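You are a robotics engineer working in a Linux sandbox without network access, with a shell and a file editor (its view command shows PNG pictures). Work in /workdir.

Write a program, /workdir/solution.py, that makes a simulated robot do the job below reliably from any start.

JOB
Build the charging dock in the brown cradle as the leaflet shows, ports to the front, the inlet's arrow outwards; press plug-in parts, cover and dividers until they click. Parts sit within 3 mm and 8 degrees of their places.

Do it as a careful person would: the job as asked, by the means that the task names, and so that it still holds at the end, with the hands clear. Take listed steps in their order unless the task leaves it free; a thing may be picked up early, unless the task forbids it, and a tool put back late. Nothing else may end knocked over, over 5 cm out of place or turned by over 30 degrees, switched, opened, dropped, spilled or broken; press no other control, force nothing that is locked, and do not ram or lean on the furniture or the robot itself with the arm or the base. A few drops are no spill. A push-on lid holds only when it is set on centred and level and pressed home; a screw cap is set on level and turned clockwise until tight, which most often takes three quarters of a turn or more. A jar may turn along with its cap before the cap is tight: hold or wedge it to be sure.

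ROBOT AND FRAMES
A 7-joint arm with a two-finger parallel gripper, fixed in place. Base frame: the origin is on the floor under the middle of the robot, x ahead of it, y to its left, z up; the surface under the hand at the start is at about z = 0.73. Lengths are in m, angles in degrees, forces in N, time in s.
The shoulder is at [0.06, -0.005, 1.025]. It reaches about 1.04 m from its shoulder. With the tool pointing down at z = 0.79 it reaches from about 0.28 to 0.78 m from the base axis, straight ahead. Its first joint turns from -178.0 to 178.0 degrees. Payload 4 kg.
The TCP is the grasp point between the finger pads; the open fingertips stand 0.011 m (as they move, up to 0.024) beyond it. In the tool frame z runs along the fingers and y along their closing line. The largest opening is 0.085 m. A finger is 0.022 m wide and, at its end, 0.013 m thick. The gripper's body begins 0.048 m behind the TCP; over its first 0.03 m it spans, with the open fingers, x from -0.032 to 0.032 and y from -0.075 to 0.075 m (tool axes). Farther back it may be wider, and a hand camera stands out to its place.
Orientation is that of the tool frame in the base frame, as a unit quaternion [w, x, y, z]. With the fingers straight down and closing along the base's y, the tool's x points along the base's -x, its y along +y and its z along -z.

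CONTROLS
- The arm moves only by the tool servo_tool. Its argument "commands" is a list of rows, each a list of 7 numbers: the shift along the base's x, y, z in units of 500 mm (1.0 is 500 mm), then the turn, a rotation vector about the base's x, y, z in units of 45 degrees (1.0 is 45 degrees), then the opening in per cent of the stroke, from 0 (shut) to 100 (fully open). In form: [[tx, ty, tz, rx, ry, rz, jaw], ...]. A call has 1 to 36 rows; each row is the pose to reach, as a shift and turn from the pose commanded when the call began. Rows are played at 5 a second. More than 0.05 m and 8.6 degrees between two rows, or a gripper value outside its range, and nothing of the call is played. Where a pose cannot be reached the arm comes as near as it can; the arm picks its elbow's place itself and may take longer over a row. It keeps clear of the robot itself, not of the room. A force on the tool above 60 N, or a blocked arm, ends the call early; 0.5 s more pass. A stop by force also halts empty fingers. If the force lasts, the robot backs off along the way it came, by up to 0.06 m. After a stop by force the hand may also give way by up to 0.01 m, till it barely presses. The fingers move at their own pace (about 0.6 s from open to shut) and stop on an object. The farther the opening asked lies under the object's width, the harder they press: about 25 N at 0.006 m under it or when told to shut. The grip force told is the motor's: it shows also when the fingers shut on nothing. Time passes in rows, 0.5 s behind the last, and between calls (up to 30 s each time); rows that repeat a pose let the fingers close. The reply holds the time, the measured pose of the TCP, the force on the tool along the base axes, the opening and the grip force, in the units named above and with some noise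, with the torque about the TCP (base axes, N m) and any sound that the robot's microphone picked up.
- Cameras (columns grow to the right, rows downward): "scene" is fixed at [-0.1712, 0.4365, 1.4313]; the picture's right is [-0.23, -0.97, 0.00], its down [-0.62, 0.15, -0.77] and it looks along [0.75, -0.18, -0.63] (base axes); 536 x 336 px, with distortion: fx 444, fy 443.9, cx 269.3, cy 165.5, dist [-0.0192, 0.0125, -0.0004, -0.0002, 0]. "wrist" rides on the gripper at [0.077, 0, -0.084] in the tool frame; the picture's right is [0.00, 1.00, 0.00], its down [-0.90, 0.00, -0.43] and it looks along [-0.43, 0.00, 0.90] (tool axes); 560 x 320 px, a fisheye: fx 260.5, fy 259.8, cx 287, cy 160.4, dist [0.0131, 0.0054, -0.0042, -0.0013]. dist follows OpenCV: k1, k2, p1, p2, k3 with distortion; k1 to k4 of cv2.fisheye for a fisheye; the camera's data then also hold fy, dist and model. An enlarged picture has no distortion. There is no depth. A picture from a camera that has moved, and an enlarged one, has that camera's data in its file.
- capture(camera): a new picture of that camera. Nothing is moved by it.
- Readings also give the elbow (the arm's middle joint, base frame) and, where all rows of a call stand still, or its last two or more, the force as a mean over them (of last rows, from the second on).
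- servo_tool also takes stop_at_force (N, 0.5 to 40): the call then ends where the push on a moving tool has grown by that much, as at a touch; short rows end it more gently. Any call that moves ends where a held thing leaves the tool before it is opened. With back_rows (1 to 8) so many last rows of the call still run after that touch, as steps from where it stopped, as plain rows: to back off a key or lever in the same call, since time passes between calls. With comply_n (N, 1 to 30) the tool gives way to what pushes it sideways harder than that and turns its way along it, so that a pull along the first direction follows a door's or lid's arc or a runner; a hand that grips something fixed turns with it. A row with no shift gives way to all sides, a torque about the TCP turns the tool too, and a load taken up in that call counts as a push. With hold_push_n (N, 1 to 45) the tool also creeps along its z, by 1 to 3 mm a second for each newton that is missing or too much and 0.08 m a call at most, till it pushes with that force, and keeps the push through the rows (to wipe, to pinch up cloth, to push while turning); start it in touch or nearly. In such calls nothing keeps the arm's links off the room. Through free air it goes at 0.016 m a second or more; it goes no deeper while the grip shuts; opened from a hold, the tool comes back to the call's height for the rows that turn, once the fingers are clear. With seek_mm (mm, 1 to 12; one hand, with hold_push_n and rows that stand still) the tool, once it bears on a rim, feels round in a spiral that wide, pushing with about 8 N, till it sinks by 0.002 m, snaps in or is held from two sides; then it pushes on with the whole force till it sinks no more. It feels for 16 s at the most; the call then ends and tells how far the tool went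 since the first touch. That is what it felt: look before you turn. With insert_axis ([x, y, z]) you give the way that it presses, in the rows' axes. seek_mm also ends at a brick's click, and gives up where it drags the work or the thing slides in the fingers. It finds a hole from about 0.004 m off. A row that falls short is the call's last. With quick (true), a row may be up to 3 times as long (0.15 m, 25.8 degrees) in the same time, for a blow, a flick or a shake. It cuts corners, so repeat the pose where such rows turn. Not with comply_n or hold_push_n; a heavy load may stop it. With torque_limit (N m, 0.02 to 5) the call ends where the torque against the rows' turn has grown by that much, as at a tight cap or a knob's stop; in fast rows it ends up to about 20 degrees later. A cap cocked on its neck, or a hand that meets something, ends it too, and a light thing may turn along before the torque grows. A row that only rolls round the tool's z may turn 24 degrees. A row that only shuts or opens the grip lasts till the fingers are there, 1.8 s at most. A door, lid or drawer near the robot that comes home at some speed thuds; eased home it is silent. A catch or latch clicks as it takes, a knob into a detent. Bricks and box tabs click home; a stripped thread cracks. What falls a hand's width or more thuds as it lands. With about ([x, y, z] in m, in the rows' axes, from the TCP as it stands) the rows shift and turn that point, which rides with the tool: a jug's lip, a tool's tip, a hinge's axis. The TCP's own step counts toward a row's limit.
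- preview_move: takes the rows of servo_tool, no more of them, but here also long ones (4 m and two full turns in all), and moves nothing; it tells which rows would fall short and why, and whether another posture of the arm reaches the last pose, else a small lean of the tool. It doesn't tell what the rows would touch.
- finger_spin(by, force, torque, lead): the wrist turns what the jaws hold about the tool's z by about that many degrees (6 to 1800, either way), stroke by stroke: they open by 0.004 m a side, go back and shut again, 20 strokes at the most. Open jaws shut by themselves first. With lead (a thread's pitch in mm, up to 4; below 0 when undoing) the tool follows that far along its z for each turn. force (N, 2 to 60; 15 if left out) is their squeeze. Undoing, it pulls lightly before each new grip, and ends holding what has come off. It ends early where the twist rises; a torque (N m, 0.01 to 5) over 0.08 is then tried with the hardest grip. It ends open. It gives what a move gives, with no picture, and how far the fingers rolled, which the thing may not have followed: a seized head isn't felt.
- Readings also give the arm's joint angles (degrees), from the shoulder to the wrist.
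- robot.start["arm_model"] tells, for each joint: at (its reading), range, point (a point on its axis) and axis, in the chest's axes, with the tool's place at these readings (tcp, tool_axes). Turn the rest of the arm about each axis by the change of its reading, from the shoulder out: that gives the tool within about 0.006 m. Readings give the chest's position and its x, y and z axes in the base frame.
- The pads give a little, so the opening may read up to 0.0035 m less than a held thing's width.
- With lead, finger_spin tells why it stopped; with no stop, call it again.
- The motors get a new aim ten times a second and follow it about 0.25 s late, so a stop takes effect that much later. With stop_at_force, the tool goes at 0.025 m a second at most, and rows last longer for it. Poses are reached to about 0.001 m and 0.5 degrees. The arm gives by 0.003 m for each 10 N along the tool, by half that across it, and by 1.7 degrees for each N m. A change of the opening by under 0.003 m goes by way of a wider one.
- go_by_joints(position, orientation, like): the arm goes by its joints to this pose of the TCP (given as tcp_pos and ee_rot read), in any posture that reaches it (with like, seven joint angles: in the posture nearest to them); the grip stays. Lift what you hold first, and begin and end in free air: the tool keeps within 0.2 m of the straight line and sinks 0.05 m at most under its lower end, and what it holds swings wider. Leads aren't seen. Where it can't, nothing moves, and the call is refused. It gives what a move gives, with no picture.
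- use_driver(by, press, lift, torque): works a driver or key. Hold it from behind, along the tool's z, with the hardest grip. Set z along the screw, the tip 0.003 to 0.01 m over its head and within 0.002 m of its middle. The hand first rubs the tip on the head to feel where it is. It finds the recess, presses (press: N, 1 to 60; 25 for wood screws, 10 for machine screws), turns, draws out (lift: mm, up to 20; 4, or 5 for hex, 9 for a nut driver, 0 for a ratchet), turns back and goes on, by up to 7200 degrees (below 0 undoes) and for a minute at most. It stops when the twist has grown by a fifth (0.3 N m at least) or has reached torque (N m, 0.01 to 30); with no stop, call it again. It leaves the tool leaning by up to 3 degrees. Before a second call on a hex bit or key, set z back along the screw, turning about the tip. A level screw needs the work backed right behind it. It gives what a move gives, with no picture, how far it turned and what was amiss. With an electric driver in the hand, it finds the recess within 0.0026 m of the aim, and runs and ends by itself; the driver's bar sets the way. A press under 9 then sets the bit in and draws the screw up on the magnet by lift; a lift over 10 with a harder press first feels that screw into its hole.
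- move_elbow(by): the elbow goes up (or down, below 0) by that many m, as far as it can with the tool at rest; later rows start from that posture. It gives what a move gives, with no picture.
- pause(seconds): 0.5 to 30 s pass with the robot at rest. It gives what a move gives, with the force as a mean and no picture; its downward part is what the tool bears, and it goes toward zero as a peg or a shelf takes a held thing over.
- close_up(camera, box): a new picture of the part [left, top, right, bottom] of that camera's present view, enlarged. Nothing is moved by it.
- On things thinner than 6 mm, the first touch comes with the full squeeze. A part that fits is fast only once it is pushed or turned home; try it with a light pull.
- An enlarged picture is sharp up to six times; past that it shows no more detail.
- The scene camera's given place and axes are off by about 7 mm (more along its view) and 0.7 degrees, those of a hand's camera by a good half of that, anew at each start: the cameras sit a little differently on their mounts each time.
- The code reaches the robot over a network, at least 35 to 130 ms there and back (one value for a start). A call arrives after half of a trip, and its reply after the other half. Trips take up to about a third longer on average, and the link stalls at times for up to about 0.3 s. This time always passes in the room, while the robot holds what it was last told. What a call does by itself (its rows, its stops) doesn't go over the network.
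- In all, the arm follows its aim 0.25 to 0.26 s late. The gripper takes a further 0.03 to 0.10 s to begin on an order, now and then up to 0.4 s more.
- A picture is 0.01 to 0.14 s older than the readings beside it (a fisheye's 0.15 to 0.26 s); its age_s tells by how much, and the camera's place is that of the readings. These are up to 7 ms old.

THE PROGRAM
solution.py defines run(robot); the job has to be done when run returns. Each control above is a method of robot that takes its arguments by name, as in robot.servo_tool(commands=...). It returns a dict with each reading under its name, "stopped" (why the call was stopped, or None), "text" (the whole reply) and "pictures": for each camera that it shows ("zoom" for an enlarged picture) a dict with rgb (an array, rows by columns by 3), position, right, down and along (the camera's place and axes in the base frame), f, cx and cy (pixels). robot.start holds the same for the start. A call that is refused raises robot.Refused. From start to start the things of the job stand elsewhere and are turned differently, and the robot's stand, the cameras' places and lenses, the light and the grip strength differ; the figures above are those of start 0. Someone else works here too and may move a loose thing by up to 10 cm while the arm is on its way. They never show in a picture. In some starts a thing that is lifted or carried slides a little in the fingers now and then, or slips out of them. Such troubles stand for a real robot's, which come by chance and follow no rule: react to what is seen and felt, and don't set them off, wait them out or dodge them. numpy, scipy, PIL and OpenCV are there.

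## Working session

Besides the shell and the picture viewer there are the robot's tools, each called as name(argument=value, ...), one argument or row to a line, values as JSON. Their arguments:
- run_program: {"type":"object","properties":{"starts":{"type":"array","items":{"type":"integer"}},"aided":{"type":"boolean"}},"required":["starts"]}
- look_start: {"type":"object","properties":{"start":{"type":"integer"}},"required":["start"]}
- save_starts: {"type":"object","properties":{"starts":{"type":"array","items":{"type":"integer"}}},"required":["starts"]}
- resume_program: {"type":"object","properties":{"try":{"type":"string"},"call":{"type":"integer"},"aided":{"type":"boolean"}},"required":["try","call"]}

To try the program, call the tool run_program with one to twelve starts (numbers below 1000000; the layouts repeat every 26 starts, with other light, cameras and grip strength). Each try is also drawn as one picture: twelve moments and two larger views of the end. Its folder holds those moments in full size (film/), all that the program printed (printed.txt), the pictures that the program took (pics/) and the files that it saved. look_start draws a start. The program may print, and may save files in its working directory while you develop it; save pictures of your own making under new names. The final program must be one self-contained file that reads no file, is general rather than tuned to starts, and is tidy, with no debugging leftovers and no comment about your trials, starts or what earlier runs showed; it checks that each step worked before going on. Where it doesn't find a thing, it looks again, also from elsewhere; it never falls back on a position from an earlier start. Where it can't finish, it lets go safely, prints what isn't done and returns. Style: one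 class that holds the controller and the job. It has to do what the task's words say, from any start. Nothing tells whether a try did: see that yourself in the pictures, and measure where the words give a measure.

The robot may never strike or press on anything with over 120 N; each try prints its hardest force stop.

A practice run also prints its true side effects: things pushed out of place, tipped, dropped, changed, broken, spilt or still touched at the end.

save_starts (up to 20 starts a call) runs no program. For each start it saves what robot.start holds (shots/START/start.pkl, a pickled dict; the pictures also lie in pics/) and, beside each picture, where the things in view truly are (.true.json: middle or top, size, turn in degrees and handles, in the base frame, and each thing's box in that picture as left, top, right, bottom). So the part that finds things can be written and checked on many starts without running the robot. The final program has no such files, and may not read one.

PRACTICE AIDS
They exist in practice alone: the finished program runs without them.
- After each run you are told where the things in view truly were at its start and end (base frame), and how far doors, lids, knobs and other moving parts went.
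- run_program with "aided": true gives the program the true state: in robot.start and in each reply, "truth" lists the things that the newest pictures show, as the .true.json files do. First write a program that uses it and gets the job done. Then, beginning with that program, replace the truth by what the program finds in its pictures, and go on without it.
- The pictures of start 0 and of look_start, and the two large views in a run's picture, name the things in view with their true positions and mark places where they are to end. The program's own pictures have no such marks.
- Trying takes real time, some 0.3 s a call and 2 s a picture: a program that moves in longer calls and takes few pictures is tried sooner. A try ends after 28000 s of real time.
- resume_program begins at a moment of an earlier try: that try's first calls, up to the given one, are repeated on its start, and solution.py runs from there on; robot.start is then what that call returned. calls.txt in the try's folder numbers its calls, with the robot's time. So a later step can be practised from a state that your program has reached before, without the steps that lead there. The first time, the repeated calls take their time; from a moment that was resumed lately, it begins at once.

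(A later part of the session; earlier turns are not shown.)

View /workdir/tmp/a.png

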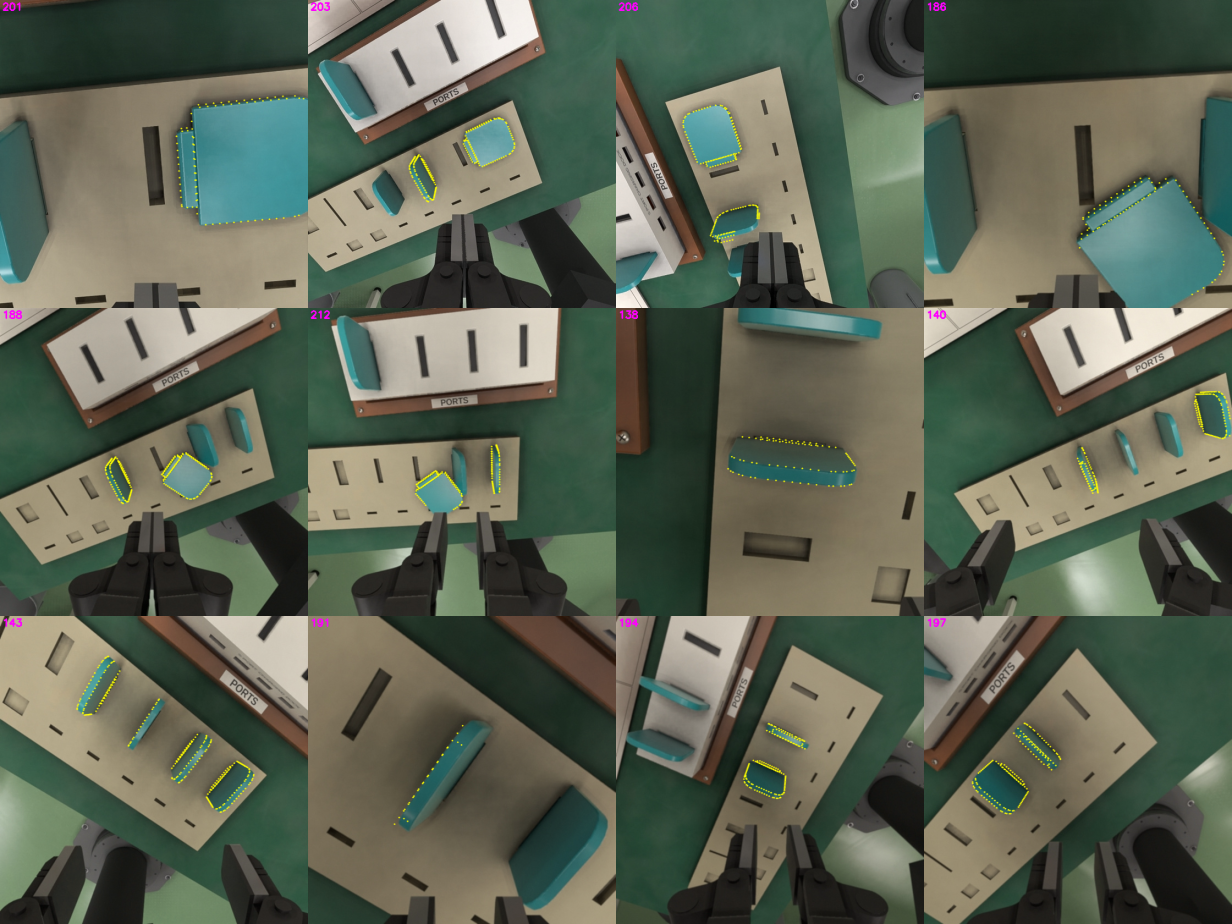

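```bash
cd /workdir; wc -l src/*.py; cat src/10_geom.py src/15_arm.py
```

```text
  147 src/10_geom.py
  119 src/15_arm.py
   69 src/20_shapes.py
  143 src/25_models.py
  167 src/30_edges.py
  311 src/35_find.py
   87 src/40_grips.py
  440 src/60_job.py
  283 src/70_handle.py
 1766 total
import functools
import itertools
from types import SimpleNamespace as Record

import cv2
import numpy as np
from scipy import ndimage
from scipy.spatial.transform import Rotation

cv2.setNumThreads(1)


# ---------------------------------------------------------------- geometry

def turn(axis, degrees):
    """Rotation matrix about axis 0, 1 or 2."""
    c, s = np.cos(np.radians(degrees)), np.sin(np.radians(degrees))
    i, j = (axis + 1) % 3, (axis + 2) % 3
    R = np.eye(3)
    R[i, i], R[i, j], R[j, i], R[j, j] = c, -s, s, c
    return R


def pose(p=(0, 0, 0), R=np.eye(3)):
    T = np.eye(4)
    T[:3, :3], T[:3, 3] = R, p
    return T


def flat(x, y, z=0.0, yaw=0.0):
    """A level pose."""
    return pose((x, y, z), turn(2, yaw))


def inverse(T):
    return pose(-T[:3, :3].T @ T[:3, 3], T[:3, :3].T)


def apply(T, points):
    return np.asarray(points, float) @ T[:3, :3].T + T[:3, 3]


def shifted(T, d):
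    return pose(T[:3, 3] + d, T[:3, :3])


def rotation(vector):
    """Rotation matrix of a rotation vector in degrees."""
    return Rotation.from_rotvec(vector, degrees=True).as_matrix()


def rotation_vector(R):
    return Rotation.from_matrix(R).as_rotvec(degrees=True)


def angle_between(A, B):
    return np.degrees(np.arccos(np.clip((np.sum(A[:3, :3] * B[:3, :3]) - 1) / 2, -1, 1)))


def yaw_of(T):
    return np.degrees(np.arctan2(T[1, 0], T[0, 0]))


def tilt_of(T):
    return np.degrees(np.arccos(np.clip(T[2, 2], -1, 1)))


def wrapped(degrees):
    return (degrees + 180) % 360 - 180


def dot(a, b):
    return np.einsum('...i,...i', a, b)


def length(v):
    return np.sqrt(dot(v, v))


def unit(v):
    return v / np.maximum(length(v), 1e-9)[..., None]


# A set of boxes is an array of rows: middle (3), half sizes (3), axes (3 x 3, row by row).

SIGNS = np.array(list(itertools.product((-1.0, 1.0), repeat=3)))
NO_BOXES = np.zeros((0, 15))


def box(middle, size, R=np.eye(3)):
    return np.concatenate([middle, np.divide(size, 2), np.ravel(R)])[None]


def placed(boxes, T):
    """Boxes moved by a pose; or each of several sets of boxes moved by its own pose."""
    R = T[..., None, :3, :3]
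    middles, axes = (R @ boxes[..., :3, None])[..., 0] + T[..., None, :3, 3], R @ boxes[..., 6:].reshape(*boxes.shape[:-1], 3, 3)
    return np.concatenate([middles, boxes[..., 3:6], axes.reshape(*boxes.shape[:-1], 9)], -1)


def grown(boxes, by):
    return np.hstack([boxes[:, :3], boxes[:, 3:6] + by, boxes[:, 6:]])


def corners(boxes):
    axes = boxes[:, 6:].reshape(-1, 3, 3)
    return boxes[:, None, :3] + (SIGNS * boxes[:, None, 3:6]) @ axes.transpose(0, 2, 1)


def gaps(first, second, far=25.0):
    """For each of the first boxes, its distance from the second ones by separating axes; below 0 where they overlap."""
    least = np.full(len(first), float(far))
    spans = [(np.abs(b[:, 6:].reshape(-1, 3, 3)) @ b[:, 3:6, None])[..., 0] for b in (first, second)]
    for other, reach in zip(second, spans[1]):
        near = np.nonzero((np.abs(first[:, :3] - other[:3]) - spans[0] - reach).max(1) < least)[0]
        if len(near):
            A, B = first[near, 6:].reshape(-1, 3, 3).transpose(0, 2, 1), other[6:].reshape(3, 3).T
            across = np.cross(A[:, :, None], B).reshape(-1, 9, 3)
            across = np.where(np.linalg.norm(across, axis=2, keepdims=True) > 0.05, unit(across), A[:, :1])
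            axes = np.concatenate([A, np.broadcast_to(B, A.shape), across], 1)
            room = (np.abs(axes @ (first[near, :3] - other[:3])[..., None])
                    - np.abs(axes @ A.transpose(0, 2, 1)) @ first[near, 3:6, None] - np.abs(axes @ B.T) @ other[3:6, None])
            least[near] = np.minimum(least[near], room.max((1, 2)))
    return least


def gap(first, second, far=25.0):
    """The least distance between two sets of boxes."""
    return gaps(*sorted((first, second), key=len, reverse=True), far).min(initial=far)


def hidden(points, eye, boxes):
    """Which points have one of the boxes between them and the eye."""
    if not len(points):
        return np.zeros(0, bool)
    axes = boxes[:, 6:].reshape(-1, 3, 3)
    start = np.einsum('bi,bij->jb', eye - boxes[:, :3], axes)[..., None]

    def crossed(these, ends, margin):
        way, half = axes[these].transpose(2, 0, 1) @ (ends - eye).T + 1e-9, boxes[these, 3:6].T[..., None] + margin
        a, b = (-half - start[:, these]) / way, (half - start[:, these]) / way
        enter, leave = np.minimum(a, b).max(0), np.maximum(a, b).min(0)
        return (enter < leave) & (enter < 1) & (leave > 0)

    middle = points.mean(0, keepdims=True)
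    near = crossed(slice(None), middle, length(points - middle).max())[:, 0]
    return crossed(near, points, 0).any(0)


# ---------------------------------------------------------------- arm and hand

UPPER_ARM, FOREARM, WRIST_TO_TCP = 420.8, 314.3, 309.5
SWIVELS = np.array([0.0, 12, -12, 25, -25, 40, -40])
CAMERA_AXES = np.array([[0, 1, 0], [-0.9019, 0, -0.4319], [-0.4319, 0, 0.9019]]).T
CAMERA_ON_TOOL = pose((77, 0, -84), Rotation.from_matrix(CAMERA_AXES).as_matrix())
STROKE = 85.0


def turns(axis, degrees):
    """Rotation matrices about axis 0, 1 or 2, for an array of angles."""
    c, s = np.cos(np.radians(degrees)), np.sin(np.radians(degrees))
    i, j = (axis + 1) % 3, (axis + 2) % 3
    R = np.zeros(np.shape(degrees) + (3, 3))
    R[..., axis, axis], R[..., i, i], R[..., i, j], R[..., j, i], R[..., j, j] = 1, c, -s, s, c
    return R


def pointing(heading, pitch):
    """The tool's axes, with the camera behind it and the fingers pitched from straight down towards the heading."""
    return turn(2, heading) @ turn(1, -pitch) @ np.diag([-1.0, 1, -1])


def tool_at(arm, q):
    """The tool's pose at these joint angles, leaving out the links' small sideways offsets."""
    upper = turn(2, q[0]) @ turn(1, q[1])
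    lower = upper @ turn(2, -q[2]) @ turn(1, q[3])
    R = lower @ turn(2, -q[4]) @ turn(1, q[5]) @ turn(2, 180 - q[6])
    return pose(arm.shoulder + UPPER_ARM * upper[:, 2] + FOREARM * lower[:, 2] + WRIST_TO_TCP * R[:, 2], R)


def postures(arm, tools, spare=5):
    """Joint angles for tool poses, one set for each elbow swivel and wrist flip, and the strain of each set.

    The strain is infinite unless all joints have so many degrees to spare and the arm stays ahead of the camera's mast.
    """
    tools = np.reshape(tools, (-1, 4, 4))
    wrist = tools[:, :3, 3] - WRIST_TO_TCP * tools[:, :3, 2] - arm.shoulder
    reach = np.linalg.norm(wrist, axis=1)

    def angle(cosine):
        return np.degrees(np.arccos(np.clip(cosine, -1, 1)))

    def euler(R):
        return (np.degrees(np.arctan2(R[..., 1, 2], R[..., 0, 2])), angle(R[..., 2, 2]),
                -np.degrees(np.arctan2(R[..., 2, 1], -R[..., 2, 0])))

    elbow = angle((reach ** 2 - UPPER_ARM ** 2 - FOREARM ** 2) / (2 * UPPER_ARM * FOREARM))[:, None]
    inner = angle((UPPER_ARM ** 2 + reach ** 2 - FOREARM ** 2) / (2 * UPPER_ARM * reach))[:, None]
    line = turns(2, np.degrees(np.arctan2(wrist[:, 1], wrist[:, 0]))) @ turns(1, angle(wrist[:, 2] / reach))
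    upper = line[:, None] @ turns(2, SWIVELS) @ turns(1, -inner)
    hand = (upper @ turns(1, elbow)).swapaxes(-1, -2) @ tools[:, None, :3, :3] @ turn(2, 180)
    q = np.stack([*euler(upper), elbow + 0 * SWIVELS, *euler(hand)], -1) * (1, 1, 1, 1, -1, 1, 1)
    q = np.concatenate([q, wrapped(q * (1, 1, 1, 1, 1, -1, 1) + (0, 0, 0, 0, 180, 0, 180))], 1)
    room = np.minimum(q - arm.limits[:, 0], arm.limits[:, 1] - q)
    room[..., 3] = np.minimum(q[..., 3] - 10, arm.limits[3, 1] - q[..., 3])
    ahead = np.tile(np.minimum(UPPER_ARM * upper[..., 0, 2], wrist[:, :1]), 2) + arm.shoulder[0]
    room = np.concatenate([room, np.abs(q[..., 5:6]) - 6, np.abs(q[..., 1:2]), 5 + ahead[..., None] / 4], -1)
    strain = np.maximum(20 - room, 0).sum(-1) / 15 + np.tile(np.abs(SWIVELS), 2) / 40 + np.abs(q[..., 4]) / 150
    fit = (room.min(-1) > spare) & (np.hypot(wrist[:, 0], wrist[:, 1]) > 205 + 5 * spare)[:, None]
    return q, np.where(fit, strain, np.inf)


def strain_of(arm, tools):
    """How hard it is to hold each pose; infinite where it is out of reach."""
    return postures(arm, tools)[1].min(1)


def tip_of(opening):
    """How far the fingertips stand beyond the TCP."""
    return 24.2 - 57.15 + np.sqrt(57.15 ** 2 - (opening / 2 - 6.2) ** 2)


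def span(x, y, z):
    """A box from its ranges."""
    return box(np.mean([x, y, z], 1), np.abs(np.diff([x, y, z])[:, 0]))


WRIST = np.vstack([span((-32, 32), (-40, 40), (-100, -48)), span((-45, 45), (-46, 46), (-360, -98)),
                   span((38, 99), (-18, 18), (-130, -84)), span((-55, -30), (-25, 25), (-123, -82)),
                   span((38, 80), (-48, 48), (-170, -135))])


def finger_boxes(opening, shut_to=None):
    """The room that the fingers and their links take while they go from one opening to a smaller one."""
    shut_to = opening if shut_to is None else shut_to
    a, b, tip, back = shut_to / 2, opening / 2, max(tip_of(shut_to), tip_of(opening)), tip_of(opening)
    links = span((-20, 20), (-63 - 0.3 * b, 63 + 0.3 * b), (-100, -42))
    return np.vstack([span((-wide, wide), (side * a, side * outer), depth) for side in (-1, 1)
                      for wide, outer, depth in ((11, b + 8, (tip - 6, tip)), (11, b + 13.5, (back - 38, tip - 5)),
                                                 (20, b + 33, (back - 50, tip - 37)),
                                                 (20, 50 + 0.6 * b, (-48, tip - 46)))] + [links])


def hand_boxes(opening, shut_to=None):
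    return np.vstack([finger_boxes(opening, shut_to), WRIST])


def camera_of(picture):
    axes = np.array([picture['right'], picture['down'], picture['along']]).T
    return pose(1000 * np.array(picture['position']), Rotation.from_matrix(axes).as_matrix())


def outlook(point, heading, slant, distance, up):
    """The tool's pose for looking at a point, so that it lies some degrees above the picture's middle."""
    R = pointing(heading, slant + up - np.degrees(np.arccos(CAMERA_ON_TOOL[2, 2])))
    return pose(point - distance * pointing(heading, slant)[:, 2] - R @ CAMERA_ON_TOOL[:3, 3], R)


def drawn_back(tools):
    """The tool's poses with its fingers just clear of what they would grip."""
    return tools @ flat(0, 0, -28)


def hovering(tools):
    """The tool's poses from which it goes to a grip."""
    return flat(0, 0, 18) @ drawn_back(tools)
```

```bash
cd /workdir; cat src/20_shapes.py src/25_models.py
```

```text
# ---------------------------------------------------------------- shapes
# A shape is made of pieces, each with boxes, edges and spots.
# An edge is (start, end, normal of one face, normal of the other face, radius of its rounding).
# A spot is (point, normal, colour, weight); with a weight below 0 it must not have that colour.

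def piece(boxes=NO_BOXES, edges=(), spots=()):
    return Record(boxes=boxes, edges=list(edges), spots=list(spots))


def block(x, y, length, width, z0, z1, radius=0.0, edges='all', solid=True):
    """An upright box, with 'all' its edges, those 'above' its foot, its 'top' ones or 'none'."""
    middle, size, E = np.array([x, y, (z0 + z1) / 2]), np.array([length, width, z1 - z0], float), np.eye(3)
    half, lines = size / 2 - radius, []
    for k, a, b in itertools.product(range(3), (-1, 1), (-1, 1)):
        first, second = a * E[(k + 1) % 3], b * E[(k + 2) % 3]
        if (first + second)[2] >= {'all': -1, 'above': 0, 'top': 1, 'none': 2}[edges]:
            at = middle + half * (first + second)
            lines.append((at - half * E[k], at + half * E[k], first, second, radius))
    return piece(box(middle, size) if solid else NO_BOXES, lines)


def solid(x, y, z):
    return piece(span(x, y, z))


def figure(points, normal=(0, 0, 1)):
    """A closed line on a face."""
    points, normal = np.array(points, float), np.array(normal, float)
    return piece(edges=[(a, b, normal, normal, 0.0) for a, b in zip(points, np.roll(points, -1, 0))])


def rim(x, y, length, width, z):
    """The edge of a pocket or label on a level face."""
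    return figure([(x + a * length / 2, y + b * width / 2, z) for a, b in ((-1, -1), (1, -1), (1, 1), (-1, 1))])


def paint(colour, xs, ys, zs, normal=(0, 0, 1), weight=1.0):
    """A grid of spots."""
    return piece(spots=[(p, normal, colour, weight) for p in itertools.product(*map(np.atleast_1d, (xs, ys, zs)))])


def coat(colour, length, width, z0, z1, inset=1.5, count=3):
    """Spots on all faces of an upright box."""
    ends, spots = np.array([(-length / 2, length / 2), (-width / 2, width / 2), (z0, z1)]), []
    for k, side in itertools.product(range(3), (0, 1)):
        grid = [[ends[i, side]] if i == k else np.linspace(*(ends[i] + (inset, -inset)), count) for i in range(3)]
        spots += paint(colour, *grid, normal=np.eye(3)[k] * (2 * side - 1)).spots
    return piece(spots=spots)


def make_shape(spacing, *pieces, skin=None):
    """Boxes, spots, and points about every spacing mm along the edges; skin is the colour of the first piece."""
    rows = []
    for number, part in enumerate(pieces):
        for a, b, first, second, radius in part.edges:
            steps = length(b - a) / spacing
            count = max(1, int(round(min(steps, 4 * np.sqrt(steps)))))
            rows += [[*(a + (b - a) * (i + 1) / (count + 1)), *unit(b - a), *first, *second, radius, number]
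                     for i in range(count)]
    rows, boxes = np.array(rows), np.vstack([p.boxes for p in pieces])
    spots, normals, colours, weights = map(np.array, zip(*itertools.chain(*(p.spots for p in pieces))))
    hull = corners(boxes).reshape(-1, 3)
    low, high = hull.min(0), hull.max(0)
    return Record(points=rows[:, :3], along=rows[:, 3:6], faces=rows[:, 6:12].reshape(-1, 2, 3), radius=rows[:, 12],
                  spots=spots.astype(float), normals=normals.astype(float), colours=colours, weights=weights,
                  boxes=boxes, hull=hull, middle=(low + high) / 2, size=high - low, skin=skin,
                  body=np.nonzero(rows[:, 13] == 0)[0])


# ---------------------------------------------------------------- the things on the bench
# Each has its origin in the middle of its foot, x to the right and y to the back as it sits in the dock.

SIDES = (-1, 1)
FRONT, BACK, DOWN = (0, -1, 0), (0, 1, 0), (0, 0, -1)
PORT_COLOURS = ('blue', 'orange', 'blue', 'blue', 'orange')
PORT_XS = (-50, -25, 0, 25, 50)
SLOT_XS = (-66, -22, 22, 66)
TRAY_SLOTS = [(-143.5, 17.1, 4.2)] + [(41 * i, 13.2, 3.6) for i in (-0.5, 0.5, 1.5, 2.5, 3.5)]


def port_shape(colour, wide, high):
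    """A module with its blade below and its connector in front."""
    mouth = [(a * wide / 2, -9, 18.4 + b * high / 2) for a, b in ((-1, -1), (1, -1), (1, 1), (-1, 1))]
    return make_shape(2.5, block(0, 0, 18, 14, 6, 26, 0.8), block(0, 0, 12, 2.4, 0, 6, 0.2), figure(mouth, FRONT),
                      solid((-wide / 2, wide / 2), (-9, -7), (18.4 - high / 2, 18.4 + high / 2)),
                      coat(colour, 18, 14, 6, 26, count=2), paint(colour, (-3, 0, 3), 7, 18.4, BACK, 2),
                      paint(colour, (-3, 0, 3), -9, 18.4, FRONT, -2),
                      *[paint('gold', (-3, 3), 1.2 * s, 2.5, (0, s, 0), 0.5) for s in SIDES],
                      *[paint(colour, (-3, 3), 1.2 * s, 2.5, (0, s, 0), -1) for s in SIDES],
                      paint(colour, (-3, 0, 3), 0, 0, DOWN, -2), skin=colour)


def divider_shape():
    """A plate with round upper corners and a tab below."""
    arc = [(11 + 12 * np.cos(a), 42 + 12 * np.sin(a)) for a in np.radians(np.linspace(0, 90, 5))]
    line, plate = [(23, 6), *arc, *[(-y, z) for y, z in arc[::-1]], (-23, 6)], solid((-2.5, 2.5), (-23, 23), (6, 47))
    for a, b in zip(line, line[1:] + line[:1]):
        out = unit(np.array([0, b[1] - a[1], a[0] - b[0]]))
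        plate.edges += [(np.array([2.5 * s, *a]), np.array([2.5 * s, *b]), np.array([s, 0.0, 0]), out, 0.0) for s in SIDES]
        if min(a[1], b[1]) > 30:
            plate.spots.append(((0, *np.mean([a, b], 0)), out, 'teal', 1.0))
    faces = [part for s in SIDES for part in (paint('teal', 2.5 * s, (-19, 0, 19), (10, 28, 46), (s, 0, 0), 0.5),
                                              paint('teal', 2.5 * s, (-10, 10), 3, (s, 0, 0), 0.5),
                                              paint('teal', 0, (-20, 20), 1, (s, 0, 0), -1))]
    return make_shape(3, plate, solid((-2.5, 2.5), (-17, 17), (6, 54)), block(0, 0, 4.5, 30, 0, 6), *faces, skin='teal')


SLOPE = pose((0, 0, 3.4), turn(0, 60))
SHEET = apply(SLOPE, [(-210, 2, 0), (210, 2, 0), (210, 297, 0), (-210, 297, 0)])

SHAPES = dict(
    leaflet=make_shape(
        8, figure(SHEET, SLOPE[:3, 2]), piece(placed(span((-210, 210), (0, 297), (-250, 0)), SLOPE)),
        *[paint('white', (-203, 203), s / 2, 3.4 + 0.866 * s, SLOPE[:3, 2]) for s in (8, 40, 80, 120)],
        paint('green', (-222, 222), (0, 20), 0), paint('green', (-200, -160, 160, 200), -8, 0)),
    cradle=make_shape(
        6, block(0, 0, 222, 90, 0, 16, 0.3, 'top', False), rim(0, 0, 189.6, 59.6, 14), rim(0, -39, 50.2, 9.2, 16),
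        solid((-111, 111), (-45, 45), (0, 8)), *[solid((-111, 111), (29.8 * s, 45 * s), (8, 16)) for s in SIDES],
        *[solid((94.8 * s, 111 * s), (-30, 30), (8, 16)) for s in SIDES],
        paint('brown', np.linspace(-106, 106, 11), 39, 16), paint('brown', (-106, -80, -50, 50, 80, 106), -39, 16),
        paint('brown', (-106, 106), (-20, 0, 20), 16), paint('brown', (-70, -25, 25, 70), 0, 8),
        paint('brown', (-22, 0, 22), -39, 16, weight=-1)),
    tray=make_shape(
        6, block(0, 0, 345, 110, 0, 14, 0, 'top'), rim(-140.7, 24, 19.6, 25.6, 14),
        rim(-46.9, 24, 12, 31.5, 14), *[rim(x, -33, 19.6, 15.7, 14) for x in (-102.5, -61.5)],
        *[rim(x, -33, length, width, 14) for x, length, width in TRAY_SLOTS],
        paint('beige', np.linspace(-167, 167, 9), (-50, -12, 50), 14),
        paint('beige', np.linspace(-160, 160, 5), (-63, 63), 14, weight=-0.5),
        paint('beige', (-181, 181), (-40, 0, 40), 14, weight=-1)),
    case=make_shape(
        4, block(0, 0, 188, 58, 0, 11, 0.8, 'top', False), block(0, 0, 183.2, 53.4, 11, 17.5, 0, 'top', False),
        rim(5, 0, 131, 47.2, 16.3), rim(-65.5, 0, 3.6, 47.2, 16.3), rim(-79.5, 0, 19.5, 25, 16.3),
        rim(83.2, 0, 11.6, 30.9, 16.3), solid((-94, 94), (-29, 29), (0, 4)),
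        *[solid((-94, 94), (23.6 * s, 29 * s), (0, 11)) for s in SIDES],
        *[solid((-91.6, 91.6), (23.6 * s, 26.7 * s), (11, 17.5)) for s in SIDES],
        *[solid(x, (-24, 24), (0, 17.5)) for x in ((-91.6, -89.3), (-69.7, -67.3), (-63.7, -60.5), (70.5, 77.4), (89, 91.6))],
        *[solid(x, (y * s, 24 * s), (0, 17.5)) for s in SIDES for x, y in (((-90, -69), 12.5), ((77, 90), 15.5))],
        paint('grey', np.linspace(-50, 60, 6), (-12, 12), 7), paint('grey', (-88, -76, 74, 88), (-22, 22), 17.5),
        paint('grey', np.linspace(-60, 60, 5), (-26, 26), 17.5)),
    board=make_shape(
        3, block(0, 0, 130, 46, 0, 1.6, 0, 'top'), *[block(x, -15.5, 19, 9, 1.6, 9, 0.4, 'above') for x in PORT_XS],
        *[rim(x, -15.5, 12.8, 3.3, 7.9) for x in PORT_XS], block(-50.8, 12.6, 23, 10, 1.6, 9.3, 0.4, 'above'),
        block(0, 11, 16, 20.5, 1.6, 17.6, 1.5, 'above'), block(0, 11, 23.7, 14, 1.6, 16.3, 0.3, 'above'),
        *[block(26 * s, 12.5, 10, 4, 1.6, 13.6, 0.5, 'above') for s in SIDES], solid((40, 63), (7, 19), (1.6, 15)),
        *[paint(c, (x - 7, x + 7), (-19, -12), 9) for x, c in zip(PORT_XS, PORT_COLOURS)],
        paint('red', (-59, -43), (9, 16), 9.3), paint('yellow', (-4, 4), (5, 11, 17), 17.6)),
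    cover=make_shape(
        4, block(0, 0, 188, 58, 0, 36, 0, 'above'), *[rim(x, 0, 5.75, 30.75, 35.2) for x in SLOT_XS],
        paint('white', (-89, -78, -44, 0, 44, 78, 89), (-24, 0, 24), 36), paint('white', SLOT_XS, (-8, 8), 36, weight=-1),
        paint('recess', np.add(PORT_XS, 5), -29, 17.5, FRONT, 3), paint('recess', np.subtract(PORT_XS, 5), 29, 17.5, BACK, -3)),
    blue=port_shape('blue', 13.2, 5.5),
    orange=port_shape('orange', 8.5, 3.2),
    fuse=make_shape(2.5, block(0, 0, 22, 11, 6, 25, 0.8), block(0, 0, 16, 3, 0, 6, 0.2), coat('red', 22, 11, 6, 25, count=2),
                    *[paint('red', (-4, 4), 1.5 * s, 2.5, (0, s, 0), -1) for s in SIDES],
                    paint('red', (-4, 0, 4), 0, 0, DOWN, -2), skin='red'),
    sink=make_shape(
        2.5, block(0, 0, 18, 14, 0, 18, 0.3, solid=False), solid((-9, 9), (-7, 7), (0, 26)),
        *[block(3.36 * i - 8.4, 0, 1.2, 14, 18, 26, 0, 'above', False) for i in range(6)],
        paint('fins', (-6, -2, 2, 6), (-4, 0, 4), 26), *[paint('fins', (-5, 0, 5), 7 * s, 23, (0, s, 0), 0.5) for s in SIDES]),
    inlet=make_shape(
        2.5, block(0, 0, 18.6, 24, 0, 25.6, 0.5), figure([(-6.4, 0, 25.6), (4.1, 5.5, 25.6), (4.1, -5.5, 25.6)]),
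        coat('dark', 18.6, 24, 0, 25.6, count=2), paint('mark', -3, (-4, 4), 25.6, weight=-2),
        paint('mark', 2.6, (-3, 0, 3), 25.6, weight=2), paint('mark', (-3, -0.5), 0, 25.6, weight=2),
        paint('mark', (-2, 0, 2), (-1, 1), 0, DOWN, -2), paint('slate', 0, (-9, 9), 0, DOWN), skin='dark'),
    fan=make_shape(2.5, block(0, 0, 10, 30, 0, 30, 0.5), coat('dark', 10, 30, 0, 30, count=2),
                   paint('slate', (-2, 2), (-6, 0, 6), 30), skin='dark'),
    wall=make_shape(3, block(0, 0, 3, 46, 0, 33.5, 0.3), coat('yellow', 3, 46, 8, 33.5), skin='yellow'),
    divider=divider_shape())

LARGE = ('tray', 'case', 'cover', 'board')

# What gives each kind away: a colour, at about this height and over about this size.
SIGNS_OF = dict(tray=('beige', 14, 80), cover=('white', 36, 50), case=('grey', 8, 50), board=('yellow', 17, 14), blue=('blue', 17, 16),
                orange=('orange', 20, 16), fuse=('red', 20, 14), inlet=('dark', 24, 20), fan=('slate', 30, 13),
                sink=('fins', 27, 14), wall=('yellow', 14, 35), divider=('teal', 18, 45))


def seat(kind, host, x, y, z, depth, clicks=False):
    """A place for a part in its host's frame; the part slides in over this depth."""
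    return Record(kind=kind, host=host, pose=flat(x, y, z), depth=depth, clicks=clicks)


STEPS = [seat('case', 'cradle', 0, 0, 8, 8), seat('board', 'case', 5, 0, 7.2, 10.3),
         seat('fan', 'case', 83.2, 0, 4, 13.5), seat('wall', 'case', -65.5, 0, 3.6, 13.9), seat('inlet', 'case', -79.5, 0, 4, 13.5),
         *[seat('sink', 'board', x, 12.5, 1.9, 11.7, True) for x in (-26, 26)], seat('fuse', 'board', -50.8, 12.6, 3.3, 6, True),
         *[seat(colour, 'board', x, -15.5, 3, 6, True) for colour, x in zip(PORT_COLOURS, PORT_XS)],
         seat('cover', 'case', 0, 0, 11, 6.5, True), *[seat('divider', 'cover', x, 0, 30, 6, True) for x in SLOT_XS]]
STANDS = [seat('wall', 'tray', -94, 24, 5, 9), *[seat('divider', 'tray', 47 * i, 24, 8, 6) for i in range(4)],
          seat('fuse', 'tray', TRAY_SLOTS[0][0], -33, 8, 6),
          *[seat(colour, 'tray', x, -33, 8, 6) for colour in ('blue', 'orange') for x, _, _ in TRAY_SLOTS]]
COUNTS = dict(cover=1, case=1, board=1, blue=3, orange=2, fuse=1, inlet=1, fan=1, sink=2, wall=1, divider=4)
EITHER_WAY = ('fan', 'wall', 'sink', 'fuse', 'divider')
TELLING_AXES = dict(cover=1, blue=1, orange=1, inlet=2)
BLADED = ('blue', 'orange', 'fuse')
PLATES = ('wall', 'divider')

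# The workplace, seen from the cradle: the table, the room's wall and the chargers under test.
TABLE = span((-700, 900), (-260, 330), (-40, 0))
FURNITURE = np.vstack([span((-700, 900), (270, 400), (0, 900)), span((345, 900), (90, 320), (0, 110)),
                       span((360, 900), (-40, 90), (0, 30))])
TABLE_HEIGHT = 730.0
WORK_AREA = ((-390, 365), (-248, 215))
STATIONS = ((0, -10, 0), (-270, 70, 0), (-260, -130, 0), (-20, -150, 0), (240, -140, 0), (230, 20, 0))
BY_CRADLE = dict(cradle=np.eye(4), tray=flat(-110, -125), leaflet=flat(0, 61.3))
BENCH = make_shape(
    20, block(0, 0, 222, 90, 0, 16, 0, 'top'), block(-110, -125, 345, 110, 0, 14, 0, 'top'),
    paint('brown', np.linspace(-100, 100, 7), (-30, 0, 34), 14, weight=2),
    paint('beige', np.linspace(-270, 50, 8), (-168, -140), 14),
    paint('green', np.linspace(-270, 100, 8), -208, 0), paint('green', (135, 200), (-40, 20), 0),
    *[paint('white', np.linspace(-190, 190, 6), 60 + s / 2, 0.866 * s, (0, -0.866, 0.5)) for s in (30, 150, 260)])
```

```bash
cd /workdir; cat src/30_edges.py; cat src/40_grips.py
```

```text
# ---------------------------------------------------------------- fitting shapes to pictures

def make_view(rgb, camera, f, cx, cy, distance, hand=NO_BOXES):
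    """A pinhole picture of things at about this distance; hand holds boxes in the camera's frame that block it."""
    view = Record(rgb=rgb, camera=np.eye(4), f=f, middle=np.array([cx, cy]), size=np.array(rgb.shape[1::-1]),
                  distance=distance, covered=np.zeros(rgb.shape[:2], np.uint8), layers={})
    for points in corners(hand):
        cv2.fillConvexPoly(view.covered, cv2.convexHull(project(view, points)[0].astype(np.int32)), 255)
    view.camera = camera
    return view


def blurred(view, grade=0):
    if grade not in view.layers:
        view.layers[grade] = cv2.GaussianBlur(view.rgb.astype(np.float32), (0, 0), (0.8, 1.5, 3.0)[grade])
    return view.layers[grade]


def in_turn(views):
    """The views one by one; where they are many, each drops its maps after its turn."""
    for view in views:
        yield view
        if len(views) > 6:
            view.layers.clear()


def project(view, points):
    """Pixels and depths of points."""
    local = view.camera[:3, :3].T @ points.reshape(-1, 3).T - (view.camera[:3, 3] @ view.camera[:3, :3])[:, None]
    pixels = local[:2] * (view.f / np.maximum(local[2], 1.0)) + view.middle[:, None]
    return pixels.T.reshape(*points.shape[:-1], 2), local[2].reshape(points.shape[:-1])


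def sample(image, pixels):
    """Values of an image at pixels of any shape."""
    count = pixels.size // 2
    at = np.zeros((count // 256 + 1, 256, 2), np.float32)
    at.reshape(-1, 2)[:count] = pixels.reshape(-1, 2)
    values = cv2.remap(image, at, None, cv2.INTER_LINEAR, borderMode=cv2.BORDER_REPLICATE)
    return values.reshape((-1,) + image.shape[2:])[:count].reshape(pixels.shape[:-1] + image.shape[2:])


def open_to(view, points):
    """Pixels of points, and which of them the picture holds clear of its border and of the hand."""
    pixels, depth = project(view, points)
    x, y = pixels[..., 0], pixels[..., 1]
    inside = (x > 3) & (y > 3) & (x < view.size[0] - 4) & (y < view.size[1] - 4) & (depth > 20)
    return pixels, inside & (sample(view.covered, pixels) == 0)


def outline(shape, T, view, screens=NO_BOXES):
    """The points of a shape's edges that a view shows, with the edges' normals in the picture."""
    R, eye = T[:3, :3], view.camera[:3, 3]
    points, along = apply(T, shape.points), shape.along @ R.T
    first, second = shape.faces[:, 0] @ R.T, shape.faces[:, 1] @ R.T
    rays = unit(points - eye)
    facing = -np.stack([dot(first, rays), dot(second, rays)])
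    crease = facing.min(0) > 0
    side = unit(np.cross(along, rays))
    side *= np.sign(dot(side, first + second))[:, None]
    points = points + shape.radius[:, None] * np.where(crease[:, None], unit(first + second), side)
    pixels, depth = project(view, points)
    keep = (facing.max(0) > 0.02) & ~(crease & (facing.min(0) < 0.1)) & open_to(view, points)[1]
    index = np.nonzero(keep & (np.abs(dot(along, rays)) < 0.97))[0]
    screens = np.vstack([grown(placed(shape.boxes, T), -0.45), screens])
    on_face = dot(first, second)[:, None]
    index = index[~hidden((points + 1.5 * on_face * first)[index], eye, screens)]
    tangent = unit(project(view, points[index] + 0.1 * along[index])[0] - pixels[index])
    return Record(index=index, points=points[index], pixels=pixels[index], depth=depth[index], tangent=tangent,
                  normal=tangent[:, ::-1] * (-1, 1), crease=crease[index])


def match_edges(shape, T, view, screens, reach):
    """For each outline point, the way (mm) to the picture's edge within reach and how that edge moves with it."""
    seen = outline(shape, T, view, screens)
    if not len(seen.index):
        return None
    scale = view.f / seen.depth
    step = np.maximum(reach * scale / 7, 0.45)
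    image = blurred(view, int(np.searchsorted((1.3, 2.6), step.mean())))
    offsets = np.arange(-9, 10) * step[:, None]
    line = seen.pixels[:, None] + offsets[..., None] * seen.normal[:, None]
    spread = (np.maximum(step, 1.5)[:, None] * seen.tangent)[:, None]
    profile = sample(image, np.stack([line - spread, line, line + spread])).mean(0)
    slope = length(profile[:, 2:] - profile[:, :-2])
    strength = slope / (length(profile[:, 1:-1]) + 60) / np.minimum(step, 1.0)[:, None]
    peak = (slope[:, 1:-1] >= slope[:, :-2]) & (slope[:, 1:-1] > slope[:, 2:])
    merit = peak * np.sqrt(np.minimum(strength[:, 1:-1], 0.25)) * np.exp(-0.5 * (np.arange(-7, 8) / 5.5) ** 2)
    rows, best = np.arange(len(merit)), merit.argmax(1) + 1
    before, at, after = (slope[rows, best + k] for k in (-1, 0, 1))
    fine = np.clip(0.5 * (before - after) / np.minimum(before - 2 * at + after, -1e-6), -0.5, 0.5)
    seen.miss = (best - 8 + fine) * step / scale
    seen.weight = np.clip((strength[rows, best] - 0.015) / 0.05, 0, 1) * (merit.max(1) > 0)
    seen.grain = 1 / scale
    slant = dot(seen.normal, seen.pixels - view.middle) / view.f
    seen.pull = np.column_stack([seen.normal, -slant]) @ view.camera[:3, :3].T
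    return seen


def twist_rows(seen, about):
    """How the misses change with a shift (mm) and a turn (degrees) about a point."""
    return np.hstack([seen.pull, np.radians(np.cross(seen.points - about, seen.pull))])


def robust_solve(found, stiffness, off, reach):
    """The change that best makes up for the misses, where springs of this stiffness are stretched by off already."""
    change = np.zeros(len(off))
    for slack in (3, 1.5, 1):
        H, g = stiffness.copy(), -stiffness @ off
        for seen, J in found:
            width = np.maximum(0.45 * reach * slack, 0.9 * seen.grain)
            w = seen.weight / (1 + ((seen.miss - J @ change) / width) ** 2) ** 2 / (0.2 ** 2 + seen.grain ** 2)
            H += J.T @ (J * w[:, None])
            g += J.T @ (w * seen.miss)
        change = np.linalg.solve(H, g)
    return change


def fit(shape, T, views, screens=NO_BOXES, reaches=(3, 2, 1.2, 0.7), prior=None):
    """Moves a shape till its edges lie on those of the views.

    prior is (pose, axes, six standard deviations along and about these axes).
    """
    anchor, axes, spread = prior or (T, np.eye(3), (3, 3, 3, 8, 8, 8))
    frame = np.kron(np.eye(2), axes)
    stiffness = frame @ np.diag(1 / np.square(np.array(spread, float))) @ frame.T
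    for reach in reaches:
        about = apply(T, shape.middle)
        found = [(s, twist_rows(s, about)) for s in (match_edges(shape, T, v, screens, reach) for v in in_turn(views)) if s]
        off = np.concatenate([about - apply(anchor, shape.middle), rotation_vector(T[:3, :3] @ anchor[:3, :3].T)])
        twist = robust_solve(found, stiffness, off, reach)
        T = pose(about + twist[:3], rotation(twist[3:])) @ pose(-about) @ T
    return T


def support(shape, T, views, screens=NO_BOXES):
    """The share of a shape's visible edges that the views bear out."""
    found = [s for s in (match_edges(shape, T, v, screens, 0.8) for v in in_turn(views)) if s]
    hits = sum((s.weight * np.exp(-0.5 * s.miss ** 2 / (0.3 ** 2 + (0.6 * s.grain) ** 2))).sum() for s in found)
    return hits / (sum(len(s.miss) for s in found) + 6)


def calibrate(things, views, mount, reaches):
    """Fits the camera's mount, the table's height and the poses of level things to views from several sides."""
    size = 7 + 3 * len(things)
    stiffness = np.diag(1 / np.square([5, 5, 5, 0.6, 0.6, 0.6, 0.05] + [20] * (size - 7)))
    total = np.zeros(size)
    for reach in reaches:
        found = []
        for view, i, thing in ((view, *numbered) for view in in_turn(views) for numbered in enumerate(things)):
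            screens = np.vstack([placed(t.shape.boxes, t.pose) for t in things if t is not thing])
            seen = match_edges(thing.shape, thing.pose, view, screens, reach)
            if seen:
                J = np.zeros((len(seen.miss), size))
                J[:, :6] = -twist_rows(seen, view.camera[:3, 3]) @ np.kron(np.eye(2), view.camera[:3, :3])
                J[:, [7 + 3 * i, 8 + 3 * i, 6, 9 + 3 * i]] = twist_rows(seen, thing.pose[:3, 3])[:, [0, 1, 2, 5]]
                found.append((seen, J))
        change = robust_solve(found, stiffness, total, reach)
        total += change
        mount = mount @ pose(change[:3], rotation(change[3:6]))
        for view in views:
            view.camera = view.tool @ mount
        for thing, (x, y, yaw) in zip(things, change[7:].reshape(-1, 3)):
            thing.pose = pose(thing.pose[:3, 3] + (x, y, change[6]), turn(2, yaw) @ thing.pose[:3, :3])
    return mount


# ---------------------------------------------------------------- grips

PAD = np.array([(x, 0, z) for x in np.arange(-10, 11, 2) for z in np.arange(-23.25, 0, 1.5)])
PAD_CELL = 3.0
MARGINS = (6.0, 3.0, 1.7)

# The boxes by which the large parts are held, with the middle of their weight.
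HANDLES = dict(case=(np.vstack([span((-25, 25), (-26.7, 26.7), (11, 17.5)), span((-25, 25), (-29, 29), (0, 11))]), (0, 0, 7)),
               cover=(span((-25, 25), (-29, 29), (0, 36)), (0, 0, 24)),
               board=(np.vstack([span((-11.85, 11.85), (4, 18), (1.6, 16.3)), span((-8, 8), (0.75, 21.25), (1.6, 16.8))]), (0, 4, 5)))


@functools.cache
def grips_of(kind):
    """The ways to pinch a kind of part: the tool's poses in its frame, the widths and how weak each pinch is."""
    shape = SHAPES[kind]
    handle, weight_at = HANDLES.get(kind, (shape.boxes, shape.boxes[0, :3]))
    hull, rows = corners(handle).reshape(-1, 3), []
    axes = dict(case=(1,), cover=(1,), board=(0, 1)).get(kind, range(3))
    for axis, pitch in itertools.product(axes, range(0, 360, 15)):
        R = np.roll(np.eye(3), axis - 1, 0) @ turn(1, pitch)
        if kind in LARGE and R[2, 2] > -0.7:
            continue
        low, high = (hull @ R[:, 2]).min(), (hull @ R[:, 2]).max()
        depths = np.arange(low + 4.5, min(high + 2, low + 26), 1.75)
        sideways = weight_at @ R[:, 0] + np.array([0, -3, 3, -7, 7] + [-12, 12] * (kind == 'board'))
        tips = np.array([(x, 0, z) for x in sideways for z in depths]) @ R.T
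        over = (np.delete(np.abs((tips[:, None] + PAD @ R.T)[:, :, None] - handle[:, :3]) - handle[:, 3:6], axis, 3) < 0).all(3)
        faces = [np.where(over, s * handle[:, axis] + handle[:, 3 + axis], -99).max(2) for s in SIDES]
        outer = [face.max(1) for face in faces]
        touch = (faces[0] > outer[0][:, None] - 0.3) & (faces[1] > outer[1][:, None] - 0.3) & over.any(2)
        for tip, patch, left, right in zip(tips, touch, *outer):
            if patch.sum() * PAD_CELL >= 15:
                tip[axis], middle = (right - left) / 2, PAD[patch].mean(0)
                lever = np.linalg.norm(np.delete(tip + R @ middle - weight_at, axis) * (1, 1))
                weakness = 70 / (patch.sum() * PAD_CELL) + 0.05 * abs(middle[0]) + lever * (0.1 if kind in LARGE else 0.02)
                T = pose(tip - tip_of(left + right) * R[:, 2], R)
                rows += [(U, left + right, weakness) for U in (T, T @ flat(0, 0, 0, 180))]
    tools, widths, weakness = map(np.array, zip(*rows))
    own = shape.boxes[gaps(shape.boxes, handle) > -3] if kind == 'board' else NO_BOXES
    return Record(tools=tools, widths=widths, weakness=weakness, own=own, rough=False)


def grabs_of(shape, T):
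    """Rough ways to pinch a small part as it lies, with the pads askew to its faces."""
    rows = []
    for heading, pitch, roll in itertools.product(range(0, 360, 12), range(-60, 61, 15), range(-30, 31, 10)):
        R = T[:3, :3].T @ pointing(heading, pitch) @ turn(0, roll)
        across, (x, _, z) = shape.hull @ R[:, 1], shape.boxes[0, :3] @ R
        width, skew = np.ptp(across), np.degrees(np.arccos(min(np.abs(R[:, 1]).max(), 1)))
        rows += [(pose(R @ (x, across.min() + width / 2, z + beyond - tip_of(width)), R), width, skew / 6 + 6 / (beyond + 1.5))
                 for beyond in (0, 2.5, 5)]
    tools, widths, weakness = map(np.array, zip(*rows))
    return Record(tools=tools, widths=widths, weakness=weakness, own=NO_BOXES, rough=True)


@functools.cache
def hand_round(width, margin):
    return hand_boxes(min(width + 2 * margin, STROKE), width)


def room_for(tools, widths, margin, around):
    """The clearance of the hand at each of many poses, with its fingers a margin away from widths."""
    hands = np.array([hand_round(width, margin) for width in widths.round(1)])
    return gaps(placed(hands, tools).reshape(-1, 15), around, 7).reshape(len(tools), -1).min(1)


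def grip_costs(arm, grips, T, around, among=True):
    """For each grip, how awkward it is on a part at a pose (infinite where it cannot be), and the fingers' best margin."""
    tools, around = T @ grips.tools, np.vstack([around, placed(grips.own, T)])
    costs, best = np.full(len(tools), np.inf), np.zeros(len(tools))
    index = np.nonzero((tools[:, 2, 2] < -0.2) & among)[0]
    on_the_way = (tools[index], hovering(tools[index]), flat(0, 0, 45) @ tools[index])
    strain = np.max([strain_of(arm, poses) for poses in on_the_way], 0) + 3 * (1 + tools[index, 2, 2])
    open_yet = np.isfinite(strain)
    for margin in MARGINS:
        index, strain = index[open_yet], strain[open_yet]
        if not len(index):
            break
        room = np.minimum(room_for(tools[index], grips.widths[index], margin, around), margin)
        cost = np.where(room > 0.3, 3 / (np.abs(room) + 0.3) + strain, np.inf)
        best[index] = np.where(cost < costs[index], margin, best[index])
        costs[index] = np.minimum(cost, costs[index])
        open_yet = (room < 0.6 * margin) & (room > 1 - margin)
    return costs, best
```

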